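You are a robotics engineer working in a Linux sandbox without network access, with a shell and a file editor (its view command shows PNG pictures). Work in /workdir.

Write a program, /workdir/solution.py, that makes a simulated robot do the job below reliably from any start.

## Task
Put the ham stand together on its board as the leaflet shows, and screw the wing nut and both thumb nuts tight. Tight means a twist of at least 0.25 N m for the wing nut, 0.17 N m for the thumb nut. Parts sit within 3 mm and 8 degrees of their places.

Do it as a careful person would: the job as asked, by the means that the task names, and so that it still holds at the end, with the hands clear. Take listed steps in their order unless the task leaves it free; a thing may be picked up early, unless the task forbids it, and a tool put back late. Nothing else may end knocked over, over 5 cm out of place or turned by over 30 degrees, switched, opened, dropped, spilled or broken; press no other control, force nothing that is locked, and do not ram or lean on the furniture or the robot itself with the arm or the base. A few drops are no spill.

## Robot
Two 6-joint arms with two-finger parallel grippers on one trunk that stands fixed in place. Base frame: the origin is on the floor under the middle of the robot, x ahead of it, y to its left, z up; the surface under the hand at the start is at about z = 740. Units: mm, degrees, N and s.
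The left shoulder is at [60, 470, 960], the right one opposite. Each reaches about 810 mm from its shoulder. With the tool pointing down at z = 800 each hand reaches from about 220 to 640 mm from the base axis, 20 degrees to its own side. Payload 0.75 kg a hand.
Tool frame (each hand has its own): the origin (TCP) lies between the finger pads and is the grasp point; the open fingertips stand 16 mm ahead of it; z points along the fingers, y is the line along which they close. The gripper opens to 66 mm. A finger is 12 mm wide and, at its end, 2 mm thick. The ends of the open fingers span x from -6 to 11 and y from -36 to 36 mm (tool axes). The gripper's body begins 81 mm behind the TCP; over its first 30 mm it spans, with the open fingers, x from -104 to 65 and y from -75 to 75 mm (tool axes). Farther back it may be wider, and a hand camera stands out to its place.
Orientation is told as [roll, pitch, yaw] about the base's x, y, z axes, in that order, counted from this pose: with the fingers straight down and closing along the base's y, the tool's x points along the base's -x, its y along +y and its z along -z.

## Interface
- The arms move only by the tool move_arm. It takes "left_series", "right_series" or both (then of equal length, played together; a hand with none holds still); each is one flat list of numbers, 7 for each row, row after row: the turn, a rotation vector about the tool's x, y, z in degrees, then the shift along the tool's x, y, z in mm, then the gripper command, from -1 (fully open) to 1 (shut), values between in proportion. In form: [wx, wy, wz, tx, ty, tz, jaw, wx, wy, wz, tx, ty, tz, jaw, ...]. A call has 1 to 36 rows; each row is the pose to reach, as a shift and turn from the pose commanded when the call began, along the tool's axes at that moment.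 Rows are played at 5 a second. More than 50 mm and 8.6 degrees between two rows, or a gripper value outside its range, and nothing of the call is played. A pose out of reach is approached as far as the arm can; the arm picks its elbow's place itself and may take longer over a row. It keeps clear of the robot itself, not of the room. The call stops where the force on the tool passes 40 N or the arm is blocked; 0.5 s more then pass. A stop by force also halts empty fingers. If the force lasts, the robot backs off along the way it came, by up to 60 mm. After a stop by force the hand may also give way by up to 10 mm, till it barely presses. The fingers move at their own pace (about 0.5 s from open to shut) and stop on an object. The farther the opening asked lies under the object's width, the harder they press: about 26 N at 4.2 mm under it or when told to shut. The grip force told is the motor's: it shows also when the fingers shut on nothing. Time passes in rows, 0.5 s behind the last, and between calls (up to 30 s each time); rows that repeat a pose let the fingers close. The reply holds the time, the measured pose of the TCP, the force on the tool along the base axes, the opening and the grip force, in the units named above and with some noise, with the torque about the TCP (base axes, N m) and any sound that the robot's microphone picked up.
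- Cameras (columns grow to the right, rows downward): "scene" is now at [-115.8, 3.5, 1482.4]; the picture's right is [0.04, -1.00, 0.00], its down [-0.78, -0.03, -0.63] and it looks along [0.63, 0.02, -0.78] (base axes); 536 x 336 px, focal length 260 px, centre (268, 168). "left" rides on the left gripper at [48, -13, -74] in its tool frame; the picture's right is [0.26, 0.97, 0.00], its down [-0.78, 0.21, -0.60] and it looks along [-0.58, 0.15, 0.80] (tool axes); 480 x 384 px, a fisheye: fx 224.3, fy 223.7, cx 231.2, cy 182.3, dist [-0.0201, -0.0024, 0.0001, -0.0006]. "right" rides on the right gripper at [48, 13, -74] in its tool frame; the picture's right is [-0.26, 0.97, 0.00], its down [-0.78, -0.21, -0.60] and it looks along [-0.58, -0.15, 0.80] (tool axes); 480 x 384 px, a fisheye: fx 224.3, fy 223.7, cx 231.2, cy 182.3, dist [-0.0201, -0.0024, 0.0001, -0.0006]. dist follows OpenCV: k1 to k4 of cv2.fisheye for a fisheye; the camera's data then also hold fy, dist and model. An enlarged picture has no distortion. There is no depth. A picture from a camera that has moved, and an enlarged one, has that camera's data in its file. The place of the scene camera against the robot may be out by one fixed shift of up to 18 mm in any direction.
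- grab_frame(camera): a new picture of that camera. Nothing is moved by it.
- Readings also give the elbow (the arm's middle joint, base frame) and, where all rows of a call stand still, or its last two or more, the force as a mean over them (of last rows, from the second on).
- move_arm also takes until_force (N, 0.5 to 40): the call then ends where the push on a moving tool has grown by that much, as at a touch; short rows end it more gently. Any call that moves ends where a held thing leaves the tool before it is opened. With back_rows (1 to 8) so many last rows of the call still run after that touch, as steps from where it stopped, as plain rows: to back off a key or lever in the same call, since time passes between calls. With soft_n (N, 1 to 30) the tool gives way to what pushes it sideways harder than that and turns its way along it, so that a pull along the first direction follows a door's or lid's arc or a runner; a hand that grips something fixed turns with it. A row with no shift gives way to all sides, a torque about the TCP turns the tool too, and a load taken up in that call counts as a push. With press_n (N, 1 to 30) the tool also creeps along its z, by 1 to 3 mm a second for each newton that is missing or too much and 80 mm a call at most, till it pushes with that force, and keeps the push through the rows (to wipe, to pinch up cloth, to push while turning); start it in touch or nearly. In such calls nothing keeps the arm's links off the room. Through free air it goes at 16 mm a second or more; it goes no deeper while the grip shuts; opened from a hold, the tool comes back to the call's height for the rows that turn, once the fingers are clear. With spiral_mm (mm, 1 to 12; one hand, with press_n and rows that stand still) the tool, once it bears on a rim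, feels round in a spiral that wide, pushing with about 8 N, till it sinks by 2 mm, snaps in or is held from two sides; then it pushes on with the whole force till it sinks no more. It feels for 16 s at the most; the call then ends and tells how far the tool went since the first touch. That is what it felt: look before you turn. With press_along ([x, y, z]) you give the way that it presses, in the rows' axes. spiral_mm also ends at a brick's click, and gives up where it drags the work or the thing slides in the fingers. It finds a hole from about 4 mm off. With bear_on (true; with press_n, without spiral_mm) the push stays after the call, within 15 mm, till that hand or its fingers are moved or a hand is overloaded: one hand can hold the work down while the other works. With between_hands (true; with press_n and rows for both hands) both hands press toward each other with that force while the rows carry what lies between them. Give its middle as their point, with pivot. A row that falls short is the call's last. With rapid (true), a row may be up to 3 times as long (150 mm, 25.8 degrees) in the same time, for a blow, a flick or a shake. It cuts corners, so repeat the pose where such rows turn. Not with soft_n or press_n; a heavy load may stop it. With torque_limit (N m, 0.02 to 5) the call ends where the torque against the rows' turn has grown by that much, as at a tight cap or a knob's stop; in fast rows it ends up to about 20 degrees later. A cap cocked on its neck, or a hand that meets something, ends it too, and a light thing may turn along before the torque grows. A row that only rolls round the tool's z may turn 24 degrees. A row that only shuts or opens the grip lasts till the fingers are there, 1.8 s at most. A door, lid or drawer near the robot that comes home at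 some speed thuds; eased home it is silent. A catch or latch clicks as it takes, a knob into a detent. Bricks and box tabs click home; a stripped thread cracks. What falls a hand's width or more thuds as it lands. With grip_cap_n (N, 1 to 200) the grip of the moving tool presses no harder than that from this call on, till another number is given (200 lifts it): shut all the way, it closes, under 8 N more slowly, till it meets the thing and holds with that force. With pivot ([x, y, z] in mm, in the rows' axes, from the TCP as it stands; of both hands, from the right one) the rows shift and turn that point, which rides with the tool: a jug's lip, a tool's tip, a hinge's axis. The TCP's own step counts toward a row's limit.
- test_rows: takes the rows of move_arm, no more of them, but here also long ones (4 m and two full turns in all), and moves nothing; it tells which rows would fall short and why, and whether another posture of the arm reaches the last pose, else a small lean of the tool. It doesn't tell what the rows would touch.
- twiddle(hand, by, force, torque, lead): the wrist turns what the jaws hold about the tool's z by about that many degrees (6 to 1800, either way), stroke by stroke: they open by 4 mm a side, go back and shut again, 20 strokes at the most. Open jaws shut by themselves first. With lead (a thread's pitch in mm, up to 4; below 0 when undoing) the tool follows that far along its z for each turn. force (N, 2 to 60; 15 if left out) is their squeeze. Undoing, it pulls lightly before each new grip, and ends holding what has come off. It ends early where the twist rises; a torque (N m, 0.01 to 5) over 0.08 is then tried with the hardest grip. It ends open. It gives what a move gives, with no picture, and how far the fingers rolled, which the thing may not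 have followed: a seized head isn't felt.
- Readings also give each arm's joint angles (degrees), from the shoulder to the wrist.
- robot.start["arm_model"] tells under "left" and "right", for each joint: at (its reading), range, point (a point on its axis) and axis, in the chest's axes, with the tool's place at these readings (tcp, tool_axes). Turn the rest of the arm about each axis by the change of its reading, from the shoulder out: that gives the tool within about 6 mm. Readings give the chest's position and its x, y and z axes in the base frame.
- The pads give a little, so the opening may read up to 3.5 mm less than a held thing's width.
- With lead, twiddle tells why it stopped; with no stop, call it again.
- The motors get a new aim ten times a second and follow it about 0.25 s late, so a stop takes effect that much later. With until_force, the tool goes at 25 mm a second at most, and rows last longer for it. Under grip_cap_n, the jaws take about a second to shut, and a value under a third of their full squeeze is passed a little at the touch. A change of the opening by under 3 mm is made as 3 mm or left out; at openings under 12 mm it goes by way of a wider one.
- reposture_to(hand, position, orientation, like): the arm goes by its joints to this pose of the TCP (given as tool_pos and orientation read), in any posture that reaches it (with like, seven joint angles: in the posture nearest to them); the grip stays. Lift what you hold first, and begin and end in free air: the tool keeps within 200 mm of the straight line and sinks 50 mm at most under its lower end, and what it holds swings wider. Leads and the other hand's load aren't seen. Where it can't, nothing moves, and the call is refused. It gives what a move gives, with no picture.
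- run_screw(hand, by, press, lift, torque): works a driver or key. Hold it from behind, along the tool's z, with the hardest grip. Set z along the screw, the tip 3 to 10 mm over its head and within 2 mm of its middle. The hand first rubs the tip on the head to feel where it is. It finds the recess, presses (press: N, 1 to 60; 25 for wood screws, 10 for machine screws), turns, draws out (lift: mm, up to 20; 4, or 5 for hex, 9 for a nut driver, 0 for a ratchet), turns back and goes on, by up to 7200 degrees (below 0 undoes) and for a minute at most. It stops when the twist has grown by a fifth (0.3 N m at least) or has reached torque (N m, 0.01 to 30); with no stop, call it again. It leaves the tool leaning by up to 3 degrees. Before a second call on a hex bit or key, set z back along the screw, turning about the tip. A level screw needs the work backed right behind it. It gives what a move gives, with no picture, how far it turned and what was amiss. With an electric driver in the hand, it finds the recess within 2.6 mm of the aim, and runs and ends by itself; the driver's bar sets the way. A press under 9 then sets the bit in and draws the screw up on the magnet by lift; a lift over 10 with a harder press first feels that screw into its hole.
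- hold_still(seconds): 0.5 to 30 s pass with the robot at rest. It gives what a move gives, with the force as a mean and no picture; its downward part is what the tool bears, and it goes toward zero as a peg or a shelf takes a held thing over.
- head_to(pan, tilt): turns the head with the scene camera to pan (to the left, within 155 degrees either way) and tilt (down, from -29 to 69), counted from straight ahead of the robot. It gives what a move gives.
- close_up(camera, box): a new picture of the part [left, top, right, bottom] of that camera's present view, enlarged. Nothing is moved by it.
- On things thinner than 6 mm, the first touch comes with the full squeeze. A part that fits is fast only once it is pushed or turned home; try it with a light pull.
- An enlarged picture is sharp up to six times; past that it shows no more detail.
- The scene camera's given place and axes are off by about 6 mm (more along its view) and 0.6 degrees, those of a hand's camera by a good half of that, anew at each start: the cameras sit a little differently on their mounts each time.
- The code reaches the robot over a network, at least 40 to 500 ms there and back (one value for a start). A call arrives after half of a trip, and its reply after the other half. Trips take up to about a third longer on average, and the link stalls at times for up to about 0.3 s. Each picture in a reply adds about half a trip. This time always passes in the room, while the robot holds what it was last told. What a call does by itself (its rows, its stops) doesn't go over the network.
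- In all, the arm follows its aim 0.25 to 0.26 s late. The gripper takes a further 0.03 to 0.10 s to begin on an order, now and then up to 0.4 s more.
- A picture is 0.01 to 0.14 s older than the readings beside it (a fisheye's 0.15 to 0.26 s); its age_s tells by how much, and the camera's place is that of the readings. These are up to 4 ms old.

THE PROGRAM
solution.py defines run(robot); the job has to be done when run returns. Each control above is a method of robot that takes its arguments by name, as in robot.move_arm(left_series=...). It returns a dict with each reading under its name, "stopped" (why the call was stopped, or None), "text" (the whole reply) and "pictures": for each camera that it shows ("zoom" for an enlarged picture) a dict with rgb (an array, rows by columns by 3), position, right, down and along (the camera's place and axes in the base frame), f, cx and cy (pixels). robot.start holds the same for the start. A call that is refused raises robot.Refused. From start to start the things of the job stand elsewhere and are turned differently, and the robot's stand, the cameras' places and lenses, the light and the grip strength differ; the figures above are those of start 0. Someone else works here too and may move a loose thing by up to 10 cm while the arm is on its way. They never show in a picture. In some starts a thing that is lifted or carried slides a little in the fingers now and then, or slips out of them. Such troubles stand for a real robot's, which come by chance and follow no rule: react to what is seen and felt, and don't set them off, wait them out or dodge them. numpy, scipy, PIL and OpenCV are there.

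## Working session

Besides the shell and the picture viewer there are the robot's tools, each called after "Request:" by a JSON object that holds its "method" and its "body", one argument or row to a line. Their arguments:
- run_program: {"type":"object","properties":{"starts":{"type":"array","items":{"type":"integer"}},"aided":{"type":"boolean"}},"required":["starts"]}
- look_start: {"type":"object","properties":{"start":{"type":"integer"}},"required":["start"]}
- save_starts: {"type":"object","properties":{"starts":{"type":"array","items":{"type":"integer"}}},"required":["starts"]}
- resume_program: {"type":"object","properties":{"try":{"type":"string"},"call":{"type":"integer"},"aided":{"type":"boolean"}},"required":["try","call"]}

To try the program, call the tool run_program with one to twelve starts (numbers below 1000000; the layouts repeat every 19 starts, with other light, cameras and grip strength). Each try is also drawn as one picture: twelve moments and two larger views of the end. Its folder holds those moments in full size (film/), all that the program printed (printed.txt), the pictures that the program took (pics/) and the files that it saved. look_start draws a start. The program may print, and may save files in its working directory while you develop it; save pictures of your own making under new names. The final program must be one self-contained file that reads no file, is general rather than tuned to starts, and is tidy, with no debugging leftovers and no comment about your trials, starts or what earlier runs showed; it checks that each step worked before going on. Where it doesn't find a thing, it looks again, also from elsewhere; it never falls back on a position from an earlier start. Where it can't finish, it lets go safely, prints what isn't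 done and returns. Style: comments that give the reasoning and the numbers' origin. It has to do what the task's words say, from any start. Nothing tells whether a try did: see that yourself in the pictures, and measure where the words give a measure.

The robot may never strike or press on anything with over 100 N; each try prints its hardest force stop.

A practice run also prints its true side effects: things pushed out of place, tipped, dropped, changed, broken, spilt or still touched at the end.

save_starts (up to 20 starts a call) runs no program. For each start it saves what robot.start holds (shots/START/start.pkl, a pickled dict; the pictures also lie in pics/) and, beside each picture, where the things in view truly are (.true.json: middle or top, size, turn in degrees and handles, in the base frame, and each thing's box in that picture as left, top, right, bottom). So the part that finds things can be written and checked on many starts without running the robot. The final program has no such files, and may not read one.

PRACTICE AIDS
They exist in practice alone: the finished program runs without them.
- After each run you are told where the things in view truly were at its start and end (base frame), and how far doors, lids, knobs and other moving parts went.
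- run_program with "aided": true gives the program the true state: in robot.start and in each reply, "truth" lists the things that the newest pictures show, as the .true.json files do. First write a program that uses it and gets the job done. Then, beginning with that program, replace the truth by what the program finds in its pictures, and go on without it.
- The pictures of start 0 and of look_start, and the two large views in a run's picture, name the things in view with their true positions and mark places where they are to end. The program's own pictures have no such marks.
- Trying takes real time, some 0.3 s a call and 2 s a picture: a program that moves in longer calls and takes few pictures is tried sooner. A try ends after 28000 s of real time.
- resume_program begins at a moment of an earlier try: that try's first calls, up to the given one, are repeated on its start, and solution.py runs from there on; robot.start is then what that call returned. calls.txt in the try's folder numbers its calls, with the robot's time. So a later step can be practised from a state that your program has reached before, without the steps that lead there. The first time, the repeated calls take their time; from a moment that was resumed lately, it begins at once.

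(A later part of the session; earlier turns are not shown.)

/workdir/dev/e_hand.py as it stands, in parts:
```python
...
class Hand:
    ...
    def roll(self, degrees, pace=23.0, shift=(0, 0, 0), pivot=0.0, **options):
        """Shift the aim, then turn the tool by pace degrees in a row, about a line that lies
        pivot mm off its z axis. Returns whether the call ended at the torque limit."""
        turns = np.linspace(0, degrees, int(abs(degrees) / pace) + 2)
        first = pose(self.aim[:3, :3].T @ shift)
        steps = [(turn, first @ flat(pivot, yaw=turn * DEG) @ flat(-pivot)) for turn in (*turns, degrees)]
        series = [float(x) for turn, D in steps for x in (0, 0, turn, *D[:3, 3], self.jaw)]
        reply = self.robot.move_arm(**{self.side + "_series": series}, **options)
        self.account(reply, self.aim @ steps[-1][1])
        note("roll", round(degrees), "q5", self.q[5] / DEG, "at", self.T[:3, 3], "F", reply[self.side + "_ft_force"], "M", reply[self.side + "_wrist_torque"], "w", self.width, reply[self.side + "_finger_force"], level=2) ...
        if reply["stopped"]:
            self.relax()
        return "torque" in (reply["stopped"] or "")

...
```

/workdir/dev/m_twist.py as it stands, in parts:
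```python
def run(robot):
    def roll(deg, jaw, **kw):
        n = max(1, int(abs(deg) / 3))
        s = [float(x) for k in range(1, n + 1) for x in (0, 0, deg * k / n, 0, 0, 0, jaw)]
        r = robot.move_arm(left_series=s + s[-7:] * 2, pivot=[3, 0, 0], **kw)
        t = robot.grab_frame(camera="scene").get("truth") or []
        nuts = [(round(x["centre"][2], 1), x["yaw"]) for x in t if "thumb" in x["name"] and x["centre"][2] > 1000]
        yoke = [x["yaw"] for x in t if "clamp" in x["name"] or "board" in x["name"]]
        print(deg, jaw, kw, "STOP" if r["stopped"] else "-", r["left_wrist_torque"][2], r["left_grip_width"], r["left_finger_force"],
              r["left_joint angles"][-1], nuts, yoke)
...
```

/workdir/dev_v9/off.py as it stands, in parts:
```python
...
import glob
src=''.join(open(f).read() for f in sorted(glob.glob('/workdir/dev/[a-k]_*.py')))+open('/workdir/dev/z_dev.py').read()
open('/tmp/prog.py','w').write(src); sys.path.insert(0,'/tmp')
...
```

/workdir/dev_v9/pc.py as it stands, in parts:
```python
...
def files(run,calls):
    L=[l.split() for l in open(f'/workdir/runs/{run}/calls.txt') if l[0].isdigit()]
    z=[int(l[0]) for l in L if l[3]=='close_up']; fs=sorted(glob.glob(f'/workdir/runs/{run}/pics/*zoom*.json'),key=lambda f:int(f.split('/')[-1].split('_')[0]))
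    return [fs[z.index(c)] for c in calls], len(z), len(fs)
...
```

```bash
cd /workdir; cat dev/i_job.py
```

```text
# ---------------------------------------------------------------------------
# The job
# ---------------------------------------------------------------------------
WRIST_SWING = 120   # degrees either way; beyond, the gripper's bracket comes under the forearm


class Job:
    def __init__(self, robot):
        self.robot, self.belief = robot, Belief()
        self.hands = [Hand(robot, self.belief, side) for side in ("left", "right")]
        self.table = Table(self.belief)
        self.layout = Layout(self.table, self.hands)
        self.eyes = Eyes(robot, self.table, self.hands)
        self.oriented = False
        self.stand = [self.table.board]     # the board and what is on it so far
        self.slack = None                   # the newest of those parts, until it is down or tight
        self.turns = collections.Counter()  # how far each nut has been screwed on
        self.hops = collections.Counter()   # how often each part has been moved about
        self.refits = collections.Counter() # how often each was taken again to get it down
        self.misses = collections.Counter() # how often a hand didn't see a part where it was expected
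        self.sought = set()                 # parts that the hands have looked for
        self.ready = set()                  # parts that can go to their seats from where they lie

    # --- Getting about ---
    def other(self, hand):
        return self.hands[hand is self.hands[0]]

    def room(self, hand):
        load = carry(hand.held.value, points_on_shape(hand.held.shape, 12)) if hand.held else None
        bodies = self.layout.bodies(hand.held) + self.other(hand).bodies()
        return Room(hand, bodies, max(hand.width, 0 if hand.shut else hand.opening), load)

    def travel(self, hand, goal):
        target = joint_angles(hand.shoulder, goal)
        for lift in (0, 45):    # out of a tight place the way may lead straight up
            if lift:
                hand.lift(lift)
            room = self.room(hand)
            for margin, scatter in ((18, 0), (15, 60), (6, 0), (6, 100)) if room.gaps(target).min() > 0 else ():
                way = room.route(hand.true_q, target, margin, scatter)
                if way:
                    note("travel", hand.side, goal[:3, 3].round(), "via", len(way) - 2, margin, level=2)  # DEV
                    return hand.follow(way)
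        raise Trouble(f"the {hand.side} hand finds no free way")

    def park(self, hand):
        """Out of the other hand's way and of the scene camera's view."""
        goal = pose((250, 560 * hand.sign, 1100), DOWN)
        if gap(hand.T, goal)[0] > 50:
            self.travel(hand, goal)

    # --- Finding ---
    def get_bearings(self):
        table = self.table
        unknown = Shape()
        unknown.box((150, 900), (-700, 700), (TABLE_Z, TABLE_Z + ROD_TOP + 10))     # all that the table may hold
        table.clutter = [Body(np.eye(4), unknown)]
        view, tints = self.take_stock()
        if not table.board.found:
            self.search(table.board)
        for hand in self.hands:
            self.introduce(hand)
        table.map_ground(view, tints)
        note("ground", table.edge, "board", table.board.T[:3, 3].round(1), yaw_of(table.board.T) / DEG)  # DEV
        self.layout.plan_board()
        self.oriented = True

    def take_stock(self):
        """With the hands out of the way, check every thing and find those that have moved."""
        table = self.table
        for hand in self.hands:
            self.park(hand)
        view = self.eyes.survey()
        tints = table.tints(view)
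        loose = [t for t in table.things if t.parent is None]
        for thing in loose:
            if thing.found and not self.eyes.look_at(self.eyes, thing):
                thing.found = self.eyes.exposure(self.eyes, thing) < 0.3     # behind the stand it may well be there
        lost = [t for t in loose if not t.found]
        for thing in lost:
            if thing.kind.is_small:             # the leaflet's print could pass for it
                table.map_ground(view, tints)
            if self.misses[thing] % 3 < 2:      # if the hand keeps missing what the head finds, let it search
                self.eyes.find(self.eyes, view, thing, tints)
            note("found", thing.name, thing.found, thing.T[:3, 3].round(), level=2)  # DEV
        table.map_ground(view, tints)
        if lost:
            self.ready.clear()
        if table.board in lost and self.oriented and len(self.stand) == 1:
            self.layout.plan_board()
        return view, tints

    def search(self, thing):
        """Go over the table with the hands' cameras, beginning where the thing was last seen."""
        points = [np.array([x, y, TABLE_Z]) for x in (290, 500) for y in range(-500, 501, 200)]
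        for point in sorted(points, key=lambda p: norm(p - thing.T[:3, 3])):
            hand = self.layout.nearest_hand(pose(point))
            self.park(self.other(hand))
            goal = vantage(self.room(hand), point, 260)
            if goal is not None:
                self.travel(hand, goal)
                for view in self.eyes.zoom(hand, point, max(150, thing.kind.radius)):
                    if self.eyes.find(hand, view, thing, self.table.tints(view)):
                        note("searched", thing.name, thing.T[:3, 3].round())  # DEV
                        return
        raise Trouble(f"the {thing.name} is nowhere to be seen")

    def introduce(self, hand):
        """Let a hand learn its camera's mount and, from the board, its joints' errors.
        The first looks are from the board's side, where its edges stand well apart."""
        board = self.table.board
        end = min((-110, 90), key=lambda x: norm(carry(board.T, (x, 0, 0)) - hand.shoulder))
        for x, distance, bearing in ((RING_X, 280, 0), (end, 240, 35), (end, 240, -35)):
            point = carry(board.T, (x, 0, BOARD_TOP))
            goal = vantage(self.room(hand), point, distance, bearing * hand.sign)
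            if goal is not None:
                self.travel(hand, goal)
                self.eyes.learn_mount(hand)
                self.eyes.insist(self.eyes.zoom(hand, point, 170), self.stand, hand.mistrust, (0, 0.4), good=0.8)
        hand.trusted = True
        self.park(hand)

    def draw_near(self, thing):
        """Bring the nearest hand's camera over a thing. Returns that hand."""
        hand = self.layout.nearest_hand(thing.T)
        goal = vantage(self.room(hand), thing.middle, 150)
        if goal is not None:
            self.travel(hand, goal)
        return hand

    def miss(self, thing):
        """A hand's camera doesn't show a thing where it was expected: it has to be found anew."""
        self.misses[thing] += 1
        thing.found = thing in self.stand
        raise Trouble(f"the {thing.name} is out of sight")

    # --- Taking and setting down ---
    def close_in(self, hand, thing, grip, look):
        """Bring the open fingers about a thing, guided by look(), and shut them."""
        def behold():
            if not look():
                self.miss(thing)

        hand.shunned.append(grip.onto(thing.T))     # until the grip has worked
        hand.opening = grip.opening
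        self.travel(hand, shifted(grip.onto(thing.T), UP * (grip.rise + LOOK_HEIGHT)))
        behold()
        hand.arrive(shifted(grip.onto(thing.T), UP * grip.rise), 10, tolerance=2.5, tries=2)
        for tolerance in (1.4, 1.7, 2.0, 2.5, 3.5):
            behold()
            if hand.miss(grip.onto(thing.T)) < tolerance:
                break
            hand.arrive(grip.onto(thing.T), grip.rise, tolerance=1.2, tries=3)
        else:
            raise Trouble(f"the hand doesn't get to the {thing.name}")
        note("grasp", thing.name, "miss", carry(inv(hand.T) @ grip.onto(thing.T), grip.contact) - grip.contact, gap(hand.T, grip.onto(thing.T))[1], level=2)  # DEV
        hand.grip()
        note("width", hand.width, "of", grip.width, STATE.reply[hand.side + "_finger_force"], level=2)  # DEV
        if not -5 < hand.width - grip.width < 2.5:
            raise Trouble(f"the grip on the {thing.name} failed")
        hand.shunned.pop()

    def take(self, thing, transfer):
        """Get hold of a thing with the hand and the grip of this Transfer."""
        hand, grip = transfer.hand, transfer.grip
        self.close_in(hand, thing, grip, lambda: self.eyes.look_at(hand, thing))
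        # The jaws centre the thing and square it up; along the pads it stays where it was.
        contact = pose(grip.contact)
        off = inv(hand.T @ contact) @ thing.T @ grip.pose @ contact
        off = pose(off[:3, 3] * (1, 0, 1), rot(rotvec(off) * (0, 1, 0)))
        thing.put(contact @ off @ inv(grip.pose @ contact), np.zeros(6), hand)
        thing.loosen(np.r_[1.0, 0.4, 1.0, np.radians([1.2, 1.5, 1.2])], contact)
        hand.held, hand.transfer = thing, transfer

    def fetch(self, thing, transfer):
        hand = transfer.hand
        note("fetch", thing.name, hand.side, "lean", transfer.grip.lean, "w", transfer.grip.width, "cost", round(transfer.cost, 1), thing.T[:3, 3].round(), "to", transfer.target[:3, 3].round())  # DEV
        self.park(self.other(hand))
        self.take(thing, transfer)
        self.ready.discard(thing)
        if transfer.to_seat:    # of the ways that it can lie on its seat, the planned one now counts as unturned
            turn = -yaw_of(inv(self.layout.seat_pose(thing, planned=True)) @ transfer.target)
            thing.turn(turn)
            transfer.turn(turn)
        if thing.kind is YOKE and thing.origin is None:
            self.table.holder = [Body(thing.T, holder_shape(), veil=-1.0)]
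        thing.origin = thing.T
        hand.lift(35)
        self.check_load(hand)

    def check_load(self, hand, views=None):
        """See how the held thing lies; it can slide along the pads and turn between them."""
        thing, contact = hand.held, pose(hand.transfer.grip.contact)
        if not views and self.eyes.exposure(hand, thing) < 0.1:     # behind the fingers, only the opening tells of it
            return
        still, loose = np.array([(0.5, 0.03, 0.5, 0.1, 0.8, 0.2), (4, 0.3, 4, 3, 7, 3)]) * np.repeat((1, DEG), 3)

        def allow(guess):
            sigma, slide, turn = guess
            thing.value = contact @ pose(R=rot((0, turn * DEG, 0))) @ inv(contact) @ thing.value @ flat(z=slide)
            thing.loosen(sigma, contact)

        slides = [s for s in (0, -12, 12, -24, 24, -36, 36) if abs(s) < thing.kind.height / 2]
        guesses = [(still, 0, 0)] + [(loose, slide, turn) for turn in (0, -18, 18) for slide in slides]
        if not self.eyes.insist(views or self.eyes.zoom(hand, self.eyes.outline(thing), 18), [thing], allow, guesses):
            raise Trouble(f"the {thing.name} isn't in the hand as it should be")
        note("in hand", carry(hand.held.value, (0, 0, 0)).round(1), round(hand.width, 1), level=3)  # DEV

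    def let_go(self, hand, parent=None):
        hand.relax()    # or the push would drive the fingertips into the ground
        thing, hand.held = hand.held, None
        thing.ride(parent)
        thing.loosen(spread(1.0, 1.0, 1.0, 1.5 * bool(thing.kind.period)))
        hand.release()
        if abs(hand.T[2, 1]) > 0.5:     # one finger lies under the thing and would tip it over
            hand.glide(hand.T @ pose(UP * -20), 8.0)
        hand.lift(max(hand.transfer.grip.rise, self.eyes.outline(thing)[:, 2].max() - hand.T[2, 3] + FINGERTIP) + 15)

    def set_down(self, hand):
        thing, target = hand.held, hand.transfer.target

        def tool_at(height):
            return shifted(target, UP * height) @ inv(thing.value)

        self.travel(hand, tool_at(35))
        with contextlib.suppress(Trouble):      # unseen, it can still be set down by feel
            self.check_load(hand)
        hand.arrive(tool_at(10), 12, tolerance=3, tries=2)
        hand.touch_down(thing.T[2, 3] - target[2, 3])
        self.let_go(hand)
        thing.put(hand.transfer.rest, np.zeros(6))
        thing.jostle(6, 0.4, 0.2, 4)
        if not self.eyes.look_at(hand, thing):
            raise Trouble(f"the {thing.name} isn't where it was put")

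    def drag_board(self):
        board, layout = self.table.board, self.layout
        pair = layout.plan_drag()
        if pair is None:
            raise Trouble("the board can't be taken")
        note("drag", [(t.grip.lean, round(float(t.cost), 1)) for t in pair], layout.way[0][:3, 3].round(), yaw_of(layout.way[0]) / DEG)  # DEV

        def look(transfer, radius=80):
            return self.look_at_stand(transfer.hand, carry(board.T @ transfer.grip.pose, transfer.grip.contact), radius)

        for transfer in pair:
            self.close_in(transfer.hand, board, transfer.grip, functools.partial(look, transfer))
        holds = {hand: inv(board.T) @ hand.T for hand in self.hands}
        poses = [between(board.T, layout.way[0], share) for share in np.linspace(0, 1, 17)[1:]]
        try:
            play_together({hand: hand.aims_along([hand.joints_for(T @ hold) for T in poses])
                           for hand, hold in holds.items()}, 16.0)
            layout.way.pop(0)
        except Stopped:
            pass    # a pin got away, or the board stuck: the rest of this leg is done with a new grip
        # The board now lies where the two grips have got to.
        was, now = (np.array([T[:3, 3] for T in ends]) for ends in (holds.values(), [h.T for h in self.hands]))
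        turn = flat(yaw=np.arctan2(*(now[1] - now[0])[1::-1]) - np.arctan2(*(was[1] - was[0])[1::-1]))
        board.value = shifted(turn, np.r_[(now - carry(turn, was)).mean(0)[:2], TABLE_Z])
        board.loosen(spread(7, 0.2, 0.05, 2))
        for transfer in pair:
            hand = transfer.hand
            hand.glide(hand.T)      # ease the pull off before letting go
            hand.release()
        for transfer in pair:
            transfer.hand.lift(35)
            look(transfer, 120)
        self.look_at_stand(self.eyes, board.T[:3, 3], 230)
        if not layout.way:      # the board has left room behind it
            self.take_stock()
        note("dragged", board.T[:3, 3], yaw_of(board.T) / DEG)  # DEV

    # --- Putting parts on the stand ---
    def look_at_stand(self, source, point, radius):
        return self.see_stand(self.eyes.zoom(source, point, radius))

    def see_stand(self, views):
        """The board slides under a light touch, with all that is on it, and the parts shift in their play."""
        def allow(share):
            self.table.board.loosen(spread(5, 0.2, 0.05, 2) * share ** 2)
            for thing in self.stand[1:]:
                thing.loosen(self.layout.seats[thing].play * share)

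        return self.eyes.insist(views, self.stand, allow, (0.2, 1.0))

    def watch(self, hand):
        """See the held part against its seat, from the hand and from the head."""
        thing = hand.held
        entry = self.layout.seats[thing].entry
        pins = carry(self.layout.seat_pose(thing), np.outer([entry, min(0, entry - 50)], UP))
< truncated lines 293-387 >
...)) / DEG)  # DEV

    def finish(self, thing):
        """The newest part on the stand is down, or is a nut to be screwed on, or has to be taken again.
        One that is on its pins and has been pushed down more than once may look a little higher."""
        layout = self.layout
        on_pins = layout.is_on_pins(thing) or self.turns[thing] > 1
        if on_pins and thing.kind in THREADS:
            self.shake()
            return self.tighten(thing)
        if on_pins and layout.standoff(thing) < LEEWAY + 1.5 * self.refits[thing]:
            self.slack = None
            return self.shake()
        transfer = layout.plan_step(thing, thing.T, turning=False)
        if transfer is None or self.refits[thing] > 3:
            raise Trouble(f"the {thing.name} doesn't go down")
        note("refit", thing.name, on_pins, layout.standoff(thing), transfer.hand.side, transfer.grip.lean)  # DEV
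        self.park(self.other(transfer.hand))
        self.take(thing, transfer)
        self.refits[thing] += 1
        self.stand.remove(thing)
        self.slack = None
        if not on_pins:
            transfer.hand.lift(max(5.0, layout.seats[thing].entry + HOVER - layout.height(thing)))

    def inspect(self, source, thing):
        """Whether a part shows on the stand: where it is believed to be, on its seat, or askew on that."""
        def allow(sigma):
            if sigma:
                self.layout.settle(thing)
                thing.loosen(spread(*sigma))

        views = self.eyes.zoom(source, self.eyes.outline(thing), 35)
        self.see_stand(views)
        return self.eyes.insist(views, [thing], allow, (None, (0.5, 2, 1, 0), (0.5, 10, 1, 0), (5, 6, 6, 0)), good=0.76)

    def shake(self):
        """After a push on the stand, all its parts lie somewhere in their play."""
        height = self.slack and np.clip(self.layout.height(self.slack), 0, self.layout.seats[self.slack].entry)
        for thing in self.stand[1:]:
            self.layout.settle(thing, height if thing is self.slack else 0.0)
        if self.slack:
            self.slack.loosen(spread(0, 1.0, 0, 10 * bool(self.slack.kind.period)))
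        self.table.board.loosen(spread(1.0, 0, 0, 0.3))

    # --- Screwing the nuts down ---
    def turning_pose(self, hand, nut):
        """The tool about the nut and wound back, the fingertips 6 mm over the nut's seat: they clear
        that, and reach the nut all the way down. The wings lie between the fingers."""
        T = self.layout.seat_pose(nut) @ flat(z=6 + FINGERTIP, yaw=yaw_of(self.layout.offset(nut))) @ pose(R=DOWN)
        wound = joint_angles(hand.shoulder, T)[5] + WRIST_SWING * DEG
        to_wings = wound % nut.kind.period if nut.kind.period else 0.0
        return T @ flat(yaw=to_wings - wound) @ flat(-THREADS[nut.kind].pad_x)

    def wind_back(self, hand, nut):
        """Open the jaws, turn them back, and bring them true to the nut as it is seen."""
        hand.relax()
        hand.release()
        for attempt in range(4):
            goal = self.turning_pose(hand, nut)
            off, turn = goal[:3, 3] - hand.T[:3, 3], (hand.joints_for(goal)[5] - hand.q[5]) / DEG
            note("wound", self.layout.offset(nut)[:3, 3], "yoke", yaw_of(self.layout.offset(self.table.yoke)) / DEG, "hand", -off @ goal[:3, :3], round(turn), level=2)  # DEV
            if attempt and norm(off) < 2.0 and abs(turn) < 6:
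                return
            if abs(turn) > 6:   # the rolling shakes the joints loose, so they follow even a small shift
                hand.roll(turn, shift=off)
            else:
                hand.arrive(goal, 6, tolerance=1.2)
                hand.relax()
            if not self.look_at_stand(hand, nut.middle, 55):
                raise Trouble(f"the {nut.name} is out of sight")

    def stroke(self, hand, nut, slow):
        """Turn the nut until the wrist is at its end or the twist rises; True on the latter.
        A quick stroke overshoots its limit, so that is set low."""
        thread, start = THREADS[nut.kind], hand.q[5]
        pace = 3.0 if slow else 8.0 if thread.pad_x else 23.0
        hand.grip()
        if self.layout.height(nut) > thread.length - 0.5:   # the thread may not have taken yet
            hand.sink(3, 3.0)
        met = hand.roll(min(WRIST_SWING - start / DEG, 30 * pace), pace, pivot=thread.pad_x,
                        torque_limit=thread.torque if slow else 0.12)
        self.count_turn(nut, hand.q[5] - start)
        return met

    def count_turn(self, nut, angle):
        self.turns[nut] += angle / (2 * np.pi)
        nut.value = nut.value @ flat(z=-THREADS[nut.kind].pitch * angle / (2 * np.pi), yaw=-angle)
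        self.shake()

    def gauge(self, hand, nut):
        """Turn the nut in small steps, and return the most twist that it took. A weak grip rides over
        the facets of a seated nut, one each 45 degrees, too briefly for a stop on torque."""
        thread, twists = THREADS[nut.kind], [0.0]
        self.wind_back(hand, nut)
        hand.roll(4, 3.0)
        friction, start = hand.twist, hand.q[5]     # what the wrist reads with open jaws
        hand.grip()
        while max(twists) < thread.torque and len(twists) <= 20:
            hand.roll(3, 3.0, pivot=thread.pad_x)
            twists.append(hand.twist - friction)
        note("gauge", nut.name, friction, np.array(twists), hand.width)  # DEV
        self.count_turn(nut, hand.q[5] - start)
        return max(twists)

    def tighten(self, nut):
        hand, thread, rise = self.layout.nearest_hand(nut.T), THREADS[nut.kind], nut.kind.height + 15
        hand.opening = thread.opening
        self.travel(hand, shifted(self.turning_pose(hand, nut), UP * rise))
        self.look_at_stand(hand, nut.middle, 55)
        hand.arrive(self.turning_pose(hand, nut), rise, tolerance=1.2)
        slow, due = False, thread.length / thread.pitch
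        for _ in range(22):     # twice what the thread's length takes
            self.wind_back(hand, nut)
            met = self.stroke(hand, nut, slow)
            if slow:
                twist = thread.torque if met else self.gauge(hand, nut)
                if twist > 0.8 * thread.torque:     # a fifth over the task's torque
                    break
            slow = met
        else:
            raise Trouble(f"the {nut.name} doesn't get tight")
        hand.relax()
        hand.release()
        hand.lift(rise)
        self.inspect(hand, nut)
        note("tight", nut.name, met, self.turns[nut], self.layout.offset(nut)[:3, 3], "yoke", yaw_of(self.layout.offset(self.table.yoke)) / DEG)  # DEV
        if self.layout.height(nut) > 2.5 and self.turns[nut] < 0.6 * due:
            raise Trouble(f"the {nut.name} binds above its seat")
        print(f"The {nut.name} is down after {self.turns[nut]:.1f} turns, and took a twist of {twist:.2f} N m.")
        self.slack = None
        self.shake()

    def square_up(self):
        """Tightening twists the yoke to the end of its play, which carries the nuts some 3 mm
        aside. A pinch on the bar, with the jaws square to the board, turns it back."""
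        yoke, bar = self.table.yoke, self.table.bar
        for _ in range(2):
            twist = yaw_of(inv(self.layout.seat_pose(yoke, planned=True)) @ yoke.T)
            note("twist", twist / DEG)  # DEV
            choices = grips([(0, 0, 7)], np.subtract(ACROSS, twist / DEG), 20, SLIGHT, 4.5, 24)
            transfer = plan_transfer(self.hands, bar.shape, choices, bar.T, [bar.T], 0, self.layout.bodies(bar))
            if abs(twist) < 2 * DEG or transfer is None:
                return
            hand = transfer.hand
            self.close_in(hand, bar, transfer.grip, lambda: self.look_at_stand(hand, bar.middle, 70))
            hand.relax()
            hand.release()
            hand.lift(transfer.grip.rise + 20)
            yoke.value = yoke.value @ flat(yaw=-twist)
            self.shake()
            self.look_at_stand(hand, bar.middle, 70)

    # --- The order of work ---
    @property
    def waiting(self):
        return [t for t in self.layout.seats if t not in self.stand]

    def advance(self):
        """Do the next thing that is to be done."""
        if not self.oriented:
            return self.get_bearings()
        for hand in self.hands:
            if hand.held:
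                return self.fit(hand) if hand.transfer.to_seat else self.set_down(hand)
            if not hand.trusted:
                return self.introduce(hand)
        if self.slack:
            return self.finish(self.slack)
        for thing in self.waiting:      # what isn't found could be in the way
            if not thing.found and (thing is self.waiting[0] or thing not in self.sought):
                self.sought.add(thing)
                return self.search(thing)
        if self.layout.way:
            return self.move_board()
        # Once the yoke is up, an arm can hardly reach across the stand: the last parts are passed over before.
        for thing in self.waiting if self.waiting[0] is self.table.yoke else self.waiting[:1]:
            transfer = thing.found and thing not in self.ready and self.plan_detour(thing)
            if transfer:
                self.hops[thing] += 1
                return self.fetch(thing, transfer)
        thing = self.waiting[0]
        transfer = self.layout.plan_step(thing, thing.T)
        if transfer is None and thing in self.ready:    # things have shifted since it was judged
            return self.ready.clear()
        if transfer is None:
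            if not self.eyes.look_at(self.draw_near(thing), thing):     # from close by it may prove to lie otherwise
                self.miss(thing)
            raise Trouble(f"no hand can take the {thing.name} to its place")
        self.fetch(thing, transfer)

    def move_board(self):
        """Clear the board's way, or draw it along one leg of that."""
        layout = self.layout
        self.hops[self.table.board] += 1
        if self.hops[self.table.board] > 14:    # twice what four small parts and three legs take: leave it there
            return layout.way.clear()
        for thing in self.waiting:
            if thing.found and layout.is_swept(thing, thing.T):
                transfer = layout.plan_move(thing, layout.spots(thing, [layout.nearest_hand(thing.T)]))
                return self.fetch(thing, transfer) if transfer else layout.plan_board(fixed=thing)
        self.drag_board()

    def plan_detour(self, thing):
        """A Transfer to a handier place, if the part can't well go to its seat from where it lies."""
        layout = self.layout
        step = None if layout.is_on_board(thing) else layout.plan_step(thing, thing.T)
        if (step is None or step.cost > AWKWARD + 3) and self.hops[thing] < 6:
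            hop = layout.plan_hop(thing)
            if hop and (step is None or hop.cost < step.cost - 2):
                return hop
        if step:
            self.ready.add(thing)
        return None

    def get_clear(self):
        """Ease off, let go of all but a carried part, and rise a little."""
        for hand in self.hands:
            hand.relax()
            if hand.held and hand.width < hand.transfer.grip.width - 6:     # it has slipped out
                self.lose(hand.held)
                hand.held = None
            if hand.shut and not hand.held:
                hand.release()
            if hand.T[2, 3] < 1060:
                hand.lift(30)

    def recover(self):
        """After a trouble: get clear, and see how things stand."""
        self.get_clear()
        for hand in self.hands:
            if hand.held:
                transfer = hand.transfer
                transfer.troubles += 1
                if transfer.troubles == 2 and hand.held.kind is not YOKE:   # begin anew, with another grip
                    transfer.send_back(hand.held)
                    hand.shunned.append(transfer.grip.onto(transfer.target))
                    hand.trusted = False
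        if self.oriented:
            self.take_stock()
            last = self.stand[-1]
            if len(self.stand) > 1 and not (self.inspect(self.eyes, last) or self.inspect(self.draw_near(last), last)):
                self.lose(self.stand.pop())
                self.slack = None

    def lose(self, thing):
        thing.put(thing.T, np.zeros(6))
        thing.found = False
        self.turns[thing] = 0

    def withdraw(self):
        """Put back what a hand still holds, and take both hands away."""
        for hand in self.hands:
            for attempt in range(3):
                with contextlib.suppress(Trouble, self.robot.Refused):
                    if attempt or hand.shut:
                        self.get_clear()
                    if hand.held:
                        hand.transfer.send_back(hand.held)
                        self.set_down(hand)
                    self.park(hand)
                    break

    def report(self):
        """Hold each part against the task's measures, as far as the head's camera can tell."""
        faults = [f"the {thing.name} isn't on the stand" for thing in self.waiting]
        for thing in self.stand[1:]:
            if thing is self.slack:
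                faults.append(f"the {thing.name} isn't {'tight' if thing.kind in THREADS else 'down'}")
            elif thing.kind not in THREADS:     # the other nuts were felt to be tight
                seen = self.inspect(self.eyes, thing)
                offset = self.layout.offset(thing)
                mm, degrees = gap(offset, flat(yaw=0 if thing.kind.period else yaw_of(offset)))
                note("report", thing.name, seen, self.layout.offset(thing)[:3, 3], degrees)  # DEV
                if not seen or mm > 3 or degrees > 8:
                    faults.append(f"the {thing.name} doesn't show in its place")
        print("Not done: " + "; ".join(faults) if faults else "The ham stand is put together and its nuts are tight.")


def run(robot):
    job = Job(robot)
    troubles, troubled = collections.Counter(), False     # counted by how far the job had got
    while (job.waiting or job.slack) and max(troubles.values(), default=0) < 6:
        try:
            if troubled:
                job.recover()
            troubled = False
            job.advance()
            progress(job)  # DEV
        except (Trouble, robot.Refused, np.linalg.LinAlgError) as trouble:
            print("Trouble:", trouble)
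            note("TROUBLE", trouble, [f.name for f in traceback.extract_tb(trouble.__traceback__)[2:6]])  # DEV
            troubles[len(job.stand), job.slack] += 1
            troubled = True
            checkpoint(f"t{STATE.calls}", job)  # DEV
            if troubles[len(job.stand), job.slack] >= LIMIT: break  # DEV
    if not (job.waiting or job.slack):
        with contextlib.suppress(Trouble, robot.Refused):
            job.square_up()
    truth(job)  # DEV
    job.withdraw()
    job.report()
```

```bash
cd /workdir; cat runs/042_start147/printed.txt; awk '$2>1040 && $2<1420' runs/042_start147/calls.txt | awk '{printf "%s:%s:%s ", $1,$2,$4} END{print ""}' | sed 's/move_arm/M/g; s/close_up/z/g; s/grab_frame/G/g' | fold -w 200; cat dev/pc.py; cat dev/mv.py; ls runs/042_start147/film
```

```text
The wing nut is down after 5.7 turns, and took a twist of 0.38 N m.
Trouble: the thumb nut doesn't go on
Trouble: the thumb nut doesn't go on
Trouble: the thumb nut doesn't go on
Trouble: the thumb nut doesn't go on
Trouble: the thumb nut doesn't go on
Trouble: the thumb nut doesn't go on
Not done: the thumb nut isn't on the stand; the thumb nut isn't on the stand; the yoke doesn't show in its place; the clamp bar doesn't show in its place
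495:1042.6:M 496:1042.9:z 497:1044.6:z 498:1051.4:M 499:1051.7:z 500:1055.4:M 501:1055.7:z 502:1059.4:M 503:1059.7:z 504:1061.7:M 505:1063.9:M 506:1064.2:z 507:1070.2:M 508:1073.4:M 509:1073.7:z 510:1
074.1:z 511:1079.9:M 512:1080.2:z 513:1080.6:z 514:1083.9:M 515:1086.3:M 516:1086.6:z 517:1087.0:z 518:1089.7:M 519:1090.0:z 520:1090.4:z 521:1093.0:M 522:1093.5:z 523:1093.9:z 524:1096.3:M 525:1097.3
:M 526:1097.7:z 527:1098.1:z 528:1100.0:M 529:1101.4:M 530:1103.2:M 531:1103.5:z 532:1105.3:z 533:1118.3:M 534:1119.7:M 535:1120.0:z 536:1122.9:M 537:1123.2:z 538:1126.3:M 539:1129.3:M 540:1129.5:z 54
1:1131.3:M 542:1133.5:M 543:1134.1:z 544:1141.7:M 545:1144.3:M 546:1144.6:z 547:1145.1:z 548:1149.7:M 549:1152.1:M 550:1154.7:M 551:1155.0:z 552:1155.4:z 553:1159.1:M 554:1159.4:z 555:1159.8:z 556:116
3.3:M 557:1163.6:z 558:1164.0:z 559:1167.3:M 560:1167.5:z 561:1167.9:z 562:1171.8:M 563:1174.2:M 564:1176.6:M 565:1179.0:M 566:1179.3:z 567:1179.7:z 568:1183.2:M 569:1183.4:z 570:1183.8:z 571:1186.4:M
 572:1186.7:z 573:1187.1:z 574:1189.4:M 575:1189.7:z 576:1190.1:z 577:1193.5:M 578:1196.0:M 579:1198.3:M 580:1198.6:z 581:1199.0:z 582:1201.5:M 583:1201.8:z 584:1202.2:z 585:1204.8:M 586:1205.1:z 587:
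1205.5:z 588:1212.2:M 589:1214.7:M 590:1217.3:M 591:1219.7:M 592:1219.9:z 593:1220.3:z 594:1223.8:M 595:1224.1:z 596:1224.6:z 597:1227.5:M 598:1227.8:z 599:1228.2:z 600:1230.7:M 601:1231.0:z 602:1231.
3:z 603:1234.9:M 604:1237.3:M 605:1239.7:M 606:1242.1:M 607:1242.4:z 608:1242.8:z 609:1246.3:M 610:1248.7:M 611:1251.1:M 612:1253.5:M 613:1253.8:z 614:1254.2:z 615:1257.0:M 616:1257.3:z 617:1257.7:z 6
18:1260.5:M 619:1261.5:M 620:1262.5:M 621:1264.3:M 622:1269.5:M 623:1271.0:M 624:1271.3:G 625:1271.7:z 626:1272.1:z 627:1272.5:z 628:1272.8:z 629:1273.2:z 630:1273.7:z 631:1274.1:z 632:1274.8:z 633:12
75.3:z 634:1275.9:z 635:1276.4:z 636:1282.5:M 637:1284.1:M 638:1284.4:z 639:1284.8:z 640:1288.1:M 641:1290.5:M 642:1292.9:M 643:1295.3:M 644:1295.6:z 645:1295.9:z 646:1298.5:M 647:1298.7:z 648:1299.1:
z 649:1301.7:M 650:1301.9:z 651:1302.5:z 652:1308.3:M 653:1310.7:M 654:1313.1:M 655:1313.3:z 656:1313.7:z 657:1316.4:M 658:1316.6:z 659:1317.0:z 660:1319.4:M 661:1319.7:z 662:1320.1:z 663:1323.5:M 664
:1325.9:M 665:1328.2:M 666:1330.7:M 667:1330.9:z 668:1331.3:z 669:1334.8:M 670:1335.0:z 671:1335.5:z 672:1338.1:M 673:1338.3:z 674:1338.9:z 675:1341.1:M 676:1341.4:z 677:1341.8:z 678:1345.9:M 679:1348
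.3:M 680:1348.6:z 681:1349.0:z 682:1351.6:M 683:1351.9:z 684:1352.3:z 685:1354.5:M 686:1354.8:z 687:1355.2:z 688:1358.7:M 689:1361.1:M 690:1363.5:M 691:1363.7:z 692:1364.1:z 693:1366.7:M 694:1367.0:z 
695:1367.4:z 696:1369.8:M 697:1370.8:M 698:1371.8:M 699:1373.6:M 700:1378.8:M 701:1380.4:M 702:1380.7:G 703:1381.1:z 704:1381.5:z 705:1382.1:z 706:1382.5:z 707:1382.9:z 708:1383.3:z 709:1383.7:z 710:1
384.3:z 711:1384.9:z 712:1385.4:z 713:1386.0:z 714:1390.3:M 715:1390.6:z 716:1394.0:M 717:1395.6:M 718:1396.6:M 719:1397.5:M 720:1399.1:M 721:1401.3:M 722:1401.6:z 723:1406.2:M 724:1406.4:z 725:1410.8
:M 726:1411.1:z 727:1416.3:M 728:1416.6:z 
# pc.py run call.. -> picture files of those calls
import sys,glob,json
def files(run,calls):
    L=[l.split() for l in open(f'/workdir/runs/{run}/calls.txt') if l[0].isdigit()]
    z=[int(l[0]) for l in L if l[3]=='close_up']; fs=sorted(glob.glob(f'/workdir/runs/{run}/pics/*zoom*.json'),key=lambda f:int(f.split('/')[-1].split('_')[0]))
    return [fs[z.index(c)] for c in calls], len(z), len(fs)
if __name__=='__main__': print(files(sys.argv[1],[int(c) for c in sys.argv[2:]]))
# mv.py height run:n,n,n run:n,n ... -> /tmp/m.jpg, one row per argument
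import sys,cv2,numpy as np
H=int(sys.argv[1]);r=[]
for a in sys.argv[2:]:
    run,ns=a.split(':');ims=[cv2.imread(f'/workdir/runs/{run}/v{int(n):03d}.jpg') for n in ns.split(',')]
    r.append(np.hstack([cv2.resize(i,(int(i.shape[1]*H/i.shape[0]),H),interpolation=cv2.INTER_AREA) for i in ims]))
W=max(x.shape[1] for x in r);cv2.imwrite('/tmp/m.jpg',np.vstack([np.pad(x,((0,0),(0,W-x.shape[1]),(0,0))) for x in r]),[1,92])
00_0s.png
01_50s.png
02_119s.png
03_191s.png
04_302s.png
05_471s.png
06_739s.png
07_917s.png
08_1152s.png
09_1381s.png
10_1644s.png
11_1926s.png
```

```bash
cd /workdir/dev; cat > /tmp/z.py <<'EOF'
import sys,cv2,numpy as np
sys.path.insert(0,'/workdir/dev')
import pc
run=sys.argv[1]; H=int(sys.argv[2]); rows=[]
for a in sys.argv[3:]:
    cs=[int(c) for c in a.split(',')]
    ims=[]
    for c,f in zip(cs,pc.files(run,cs)[0]):
        i=cv2.imread(f[:-5]+'.png'); i=cv2.resize(i,(int(i.shape[1]*H/i.shape[0]),H),interpolation=cv2.INTER_AREA)
        cv2.putText(i,str(c),(5,20),0,0.7,(0,255,255),2); ims.append(i)
    rows.append(np.hstack(ims))
W=max(x.shape[1] for x in rows);cv2.imwrite('/tmp/m.jpg',np.vstack([np.pad(x,((0,0),(0,W-x.shape[1]),(0,0))) for x in rows]),[1,92])
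EOF
cp /tmp/z.py zz.py; python3 zz.py 042_start147 380 546,551,554,557 547,552,555,558 566,568,571,574; cat dry.sh; cat off.py | head -60
```

```text
#!/bin/bash
cd /workdir/dev; s=$1; shift; a=(); b=(); for n in "$@"; do if [ ${#a[@]} -le ${#b[@]} ]; then a+=($n); else b+=($n); fi; done
python3 t13.py $s ${a[@]} > /tmp/a.txt 2>&1 & sleep 1; python3 t13.py $s ${b[@]} > /tmp/b.txt 2>&1; wait
cat /tmp/a.txt /tmp/b.txt | sort -n | sed 's/\. / /g; s/\.\]/]/g; s/ 740\]/]/g; s/  */ /g; s/\[ /[/g' | cut -c1-330
# offline access to the built program
import os,sys,pickle
os.environ['OMP_NUM_THREADS']=os.environ['OPENBLAS_NUM_THREADS']='1'
import glob
src=''.join(open(f).read() for f in sorted(glob.glob('/workdir/dev/[a-k]_*.py')))+open('/workdir/dev/z_dev.py').read()
open('/tmp/prog.py','w').write(src); sys.path.insert(0,'/tmp')
import prog
prog.note=lambda *a,**k:None
from prog import *Traceback (most recent call last):
  File "/workdir/dev/zz.py", line 8, in <module>
    for c,f in zip(cs,pc.files(run,cs)[0]):
                      ~~~~~~~~^^^^^^^^
  File "/workdir/dev/pc.py", line 6, in files
    return [fs[z.index(c)] for c in calls], len(z), len(fs)
               ~~~~~~~^^^
ValueError: 568 is not in list
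```

View /tmp/m.jpg

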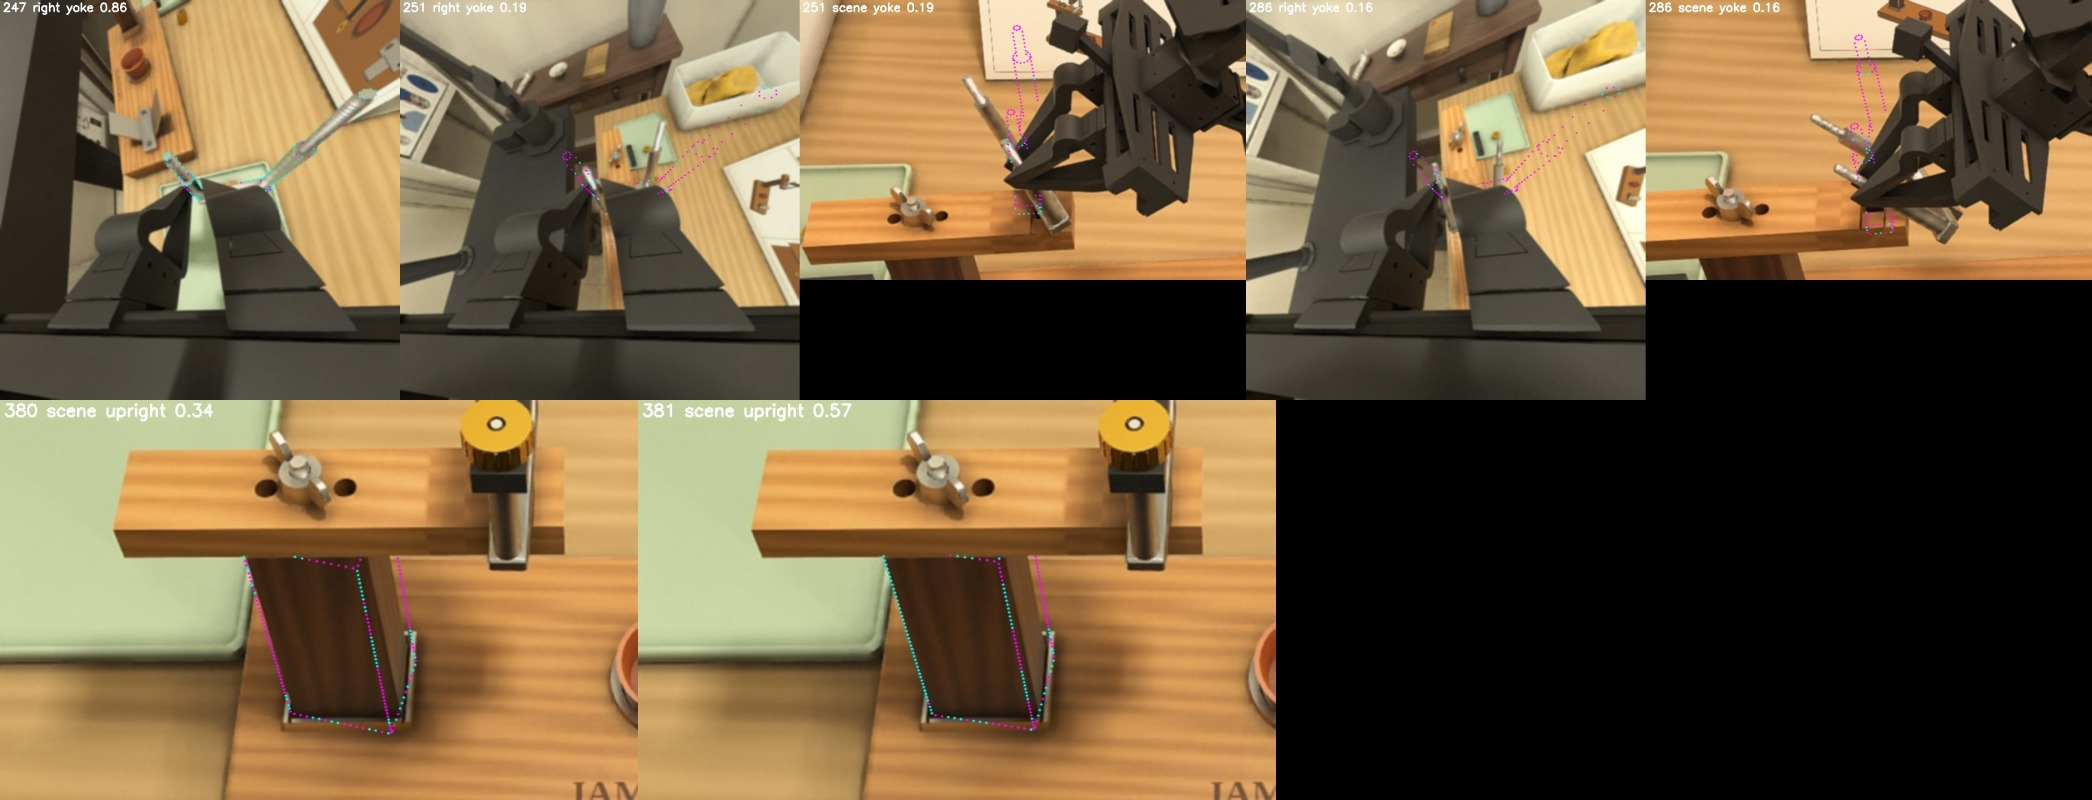

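```bash
cd /workdir/dev; python3 zz.py 042_start147 380 546,551,554,557 547,552,555,558 566,569,572,575 567,570,573,576
```

```text
(no output)
```

View /tmp/m.jpg

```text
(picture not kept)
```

```bash
cd /workdir/dev; cat h_eyes.py; sed -n 1,72p g_layout.py
```

```text
# ---------------------------------------------------------------------------
# Looking: enlarged pictures of just what matters, fitted into the belief
# ---------------------------------------------------------------------------
FAIR = 0.55     # the least support that counts as seeing a thing; a clear view gives 0.7 to 1


class Eyes:
    """Takes the pictures. Like a Hand it has a side, a camera and a lens: the scene camera's."""
    side = "scene"

    def __init__(self, robot, table, hands):
        self.robot, self.table, self.hands, self.belief = robot, table, hands, table.belief
        robot.head_to(pan=0, tilt=52)
        picture = robot.grab_frame(camera="scene")["pictures"]["scene"]
        self.camera = Frame(self.belief, camera_pose(picture), spread(12, 12, 0.6, 0.6))
        self.lens = View(picture, self.camera)

    def enlarge(self, source, low, high):
        box = np.r_[np.maximum(np.floor(low), 0), np.minimum(np.ceil(high), source.lens.size)]
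        picture = self.robot.close_up(camera=source.side, box=[int(x) for x in box])["pictures"]["zoom"]
        if source is not self:      # the picture tells the newest reading of the arm
            source.take_reading(camera_pose(picture) @ inv(source.mount))
        return picture

    def survey(self):
        """The whole table, stitched from six enlarged pictures."""
        whole = self.robot.grab_frame(camera="scene")["pictures"]["scene"]
        grid = table_grid(20).reshape(-1, 3)
        uv = np.clip(self.lens.project(np.vstack([grid, grid[grid[:, 0] < 580] + 170 * UP])), 0, self.lens.size)
        us, vs = (np.linspace(uv[:, k].min(), uv[:, k].max(), n + 1) for k, n in ((0, 3), (1, 2)))
        tiles = [self.enlarge(self, (us[i] - 2, vs[j] - 2), (us[i + 1] + 2, vs[j + 1] + 2))
                 for i in range(3) for j in range(2)]
        return View(stitch(whole, tiles), self.camera)

    def zoom(self, source, points, margin):
        """A list with one view of these points and so many mm about them; empty if they are out of sight."""
        lens = source.lens
        uv = lens.project(np.reshape(points, (-1, 1, 3)) + margin * np.vstack([np.eye(3), -np.eye(3)])).reshape(-1, 2)
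        if lens.contains(uv).mean() < 0.2:
            return []
        uv = np.clip(uv, 0, lens.size)
        shape = lens.size if source is self else np.full(2, lens.size.min())
        size = shape * np.clip((np.ptp(uv, axis=0) / shape).max(), 1 / 6, 1)    # sharp up to six times
        low = np.clip((uv.min(0) + uv.max(0) - size) / 2, 0, lens.size - size)
        return [View(self.enlarge(source, low, low + size), source.camera)]

    def blockers(self):
        return self.table.known + self.table.holder + [body for hand in self.hands for body in hand.bodies()]

    def exposure(self, source, thing):
        return exposure(source.lens, thing, [body for body in self.blockers() if body is not thing])

    def see(self, views, things, least=FAIR, blockers=None):
        """Learn from views if they show the things where the belief allows them to be.
        Returns the support, or 0 if they don't show."""
        before = self.belief.save()
        was = [t.T for t in things]  # DEV
        support = fit_edges(self.belief, views, things, blockers or self.blockers())
        record(self, views, things, STATE.sightings, support, was, before)  # DEV
        if support < least:
            self.belief.restore(before)
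            return 0.0
        return support

    def insist(self, views, things, allow, guesses, good=0.72):
        """See the things after allow(guess) has let them move, with ever bolder guesses until one
        fits well. A bolder one has to do clearly better to be kept. Returns the best support."""
        before = self.belief.save()
        best, kept = 0.0, before
        for guess in guesses:
            allow(guess)
            support = self.see(views, things)
            if support > best + 0.06:
                best, kept = support, self.belief.save()
            self.belief.restore(before)
            if support > good:
                break
        self.belief.restore(kept)
        return best

    def outline(self, thing):
        return carry(thing.T, thing.kind.corners)

    def look_at(self, source, thing):
        """Whether a loose thing is still about where it was; if so, its pose is sharpened."""
        margin = 8 + 3 * thing.doubt(source.camera, thing.middle)
        moves = [(0.3, 0.05, 0.05, 0.5), (4, 1, 2, 10)] + [(5, 7, 9, 8)] * int(is_fallen(thing.T))
        views = self.zoom(source, self.outline(thing), margin)
        return self.insist(views, [thing], lambda move: thing.jostle(*move), moves)

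    def find(self, source, view, thing, tints):
        """Search a wide view for a thing. Of what looks like it there, a closer look picks the best.
        One that has been carried may have toppled; among so many more poses, a match counts for less."""
        thing.found, best = False, FAIR
        kept = before = self.belief.save()
        arm = [] if source is self else source.bodies()
        falls = [stance.T for stance in FALLS[thing.kind] if thing.origin is not None]
        for poses, handicap, enough in [([], 0.0, 0.85 if falls else 0.7)] + [(falls, 0.07, 0.9)] * bool(falls):
            self.belief.restore(before)
            for _ in itertools.islice(self.table.matches(view, thing, tints, arm, poses), 5):
                thing.jostle(*((2, 4, 6, 3) if poses else (0.7, 0.2, 0.3, 0)))
                closer = self.zoom(source, self.outline(thing), 12)
                support = self.see(closer, [thing], blockers=self.blockers() + [thing])
                merit = support * min(1.0, 0.3 + self.exposure(source, thing)) - handicap
                if merit > best:
                    best, kept = merit + 0.02, self.belief.save()
                if best > enough:
                    break
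            if best > enough:
                break
        self.belief.restore(kept)
        thing.found = kept is not before
        return thing.found

    def learn_mount(self, hand):
        """Find where the hand's camera sits against the fingers, from a narrow and a wide opening."""
        if hand.fingers.doubt(hand.camera, hand.T[:3, 3]) < 0.7:
            return
        for opening in (60, 20, 60):
            hand.opening = opening
            hand.release()
            hand.fingers.shape, hand.fingers.name = fingertips_shape(hand.width), "fingers"
            points = carry(hand.T, np.vstack(hand.fingers.shape.corners))
            views = self.zoom(hand, points, 2 + 3 * hand.fingers.doubt(hand.camera, hand.T[:3, 3]))
            self.see(views, [hand.fingers], 0.7, [hand.fingers])


# ---------------------------------------------------------------------------
# Who takes what where. The thumb nuts are turned with an upright tool 260 mm over
# the table, which a hand can do only within about 510 mm of its shoulder. So the
# board is first drawn near one hand, and parts that it couldn't reach later are
# passed over to its side.
# ---------------------------------------------------------------------------
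AWKWARD = 7.0       # a Transfer that costs more has little room or reach to spare
LEEWAY = 4.0        # a part that is down can look so many mm too high
# M8 and M6: the pitch; how high over its seat a nut stands when the thread takes; the task's
# torque and half as much again; an opening that passes the nut; and where on the pads the nut
# is held: a round one rolls off their edge unless it is near their middle.
Thread = collections.namedtuple("Thread", "pitch length torque opening pad_x")
THREADS = {WING_NUT: Thread(1.25, 7.5, 0.38, 52, 0.0), THUMB_NUT: Thread(1.0, 5.2, 0.26, 44, 3.0)}


class Seat:
    """A part's place on the finished stand, in the board's axes. It goes onto base, whose pins or
    rim it meets entry mm above that place. There it has some play, in mm and in degrees of turn."""

    def __init__(self, base, x, y, z, yaw, entry, play):
        self.base, self.T, self.entry = base, flat(x, y, BOARD_TOP + z, yaw * DEG), entry
        self.play = spread(play[0], 0.15, 0.2, play[1])


class Layout:
    def __init__(self, table, hands):
        self.table, self.hands = table, hands
        t = table
        self.seats = {      # in the leaflet's order
            t.cradle: Seat(t.board, PINS_X, 0, 0, 0, 15.7, (0.6, 1.0)),
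            t.dish: Seat(t.board, RING_X, 0, 0, 0, 6.5, (1.0, 0.0)),
            t.upright: Seat(t.board, ROD_X, 0, 0, 0, 178, (0.7, 1.5)),
            t.arm: Seat(t.board, ROD_X + 15, 0, 140, 0, 38, (0.7, 1.5)),
            t.wing_nut: Seat(t.board, ROD_X, 0, 160, 0, 18, (0.15, 3.0)),
            t.yoke: Seat(t.arm, SOCKET_X, 0, 142, 0, 18, (0.5, 2.5)),
            t.bar: Seat(t.yoke, SOCKET_X, 0, 222, 90, 24, (0.6, 1.0)),
            t.nuts[0]: Seat(t.yoke, SOCKET_X, 36, 234, 0, 12, (0.15, 0.0)),
            t.nuts[1]: Seat(t.yoke, SOCKET_X, -36, 234, 0, 12, (0.15, 0.0)),
        }
        self.movable = [t.bar, t.wing_nut, *t.nuts]
        self.way = []       # the poses that the board is still to go through

    def seat_pose(self, thing, planned=False):
        """The place of a part: by the plan, or taken from what it goes onto as that really stands."""
        base = self.table.board if planned else self.seats[thing].base
        on_base = inv(self.seats[base].T) if base in self.seats else np.eye(4)
        return base.T @ on_base @ self.seats[thing].T

    def offset(self, thing):
        return inv(self.seat_pose(thing)) @ thing.T

    def height(self, thing):
        """How far a part is over its place."""
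        return self.offset(thing)[2, 3]

    def standoff(self, thing):
        """The same for the highest corner of its underside; infinite if it is beside its pins."""
        offset = self.offset(thing)
        return offset[2, 3] + thing.kind.radius * np.sin(tilt_of(offset)) if norm(offset[:2, 3]) < 8 else np.inf

    def is_on_pins(self, thing):
        return self.standoff(thing) < self.seats[thing].entry - 2

    def settle(self, thing, height=0.0):
        """Take a part to be on its seat, turned as it was last seen, give or take its play."""
        seat, turn = self.seats[thing], yaw_of(self.offset(thing))
        if thing.kind not in THREADS:   # its pins let it turn no farther
            turn = np.clip(turn, -2 * seat.play[5], 2 * seat.play[5])
        thing.put(inv(seat.base.T) @ self.seat_pose(thing) @ flat(z=height, yaw=turn), seat.play, seat.base)
```

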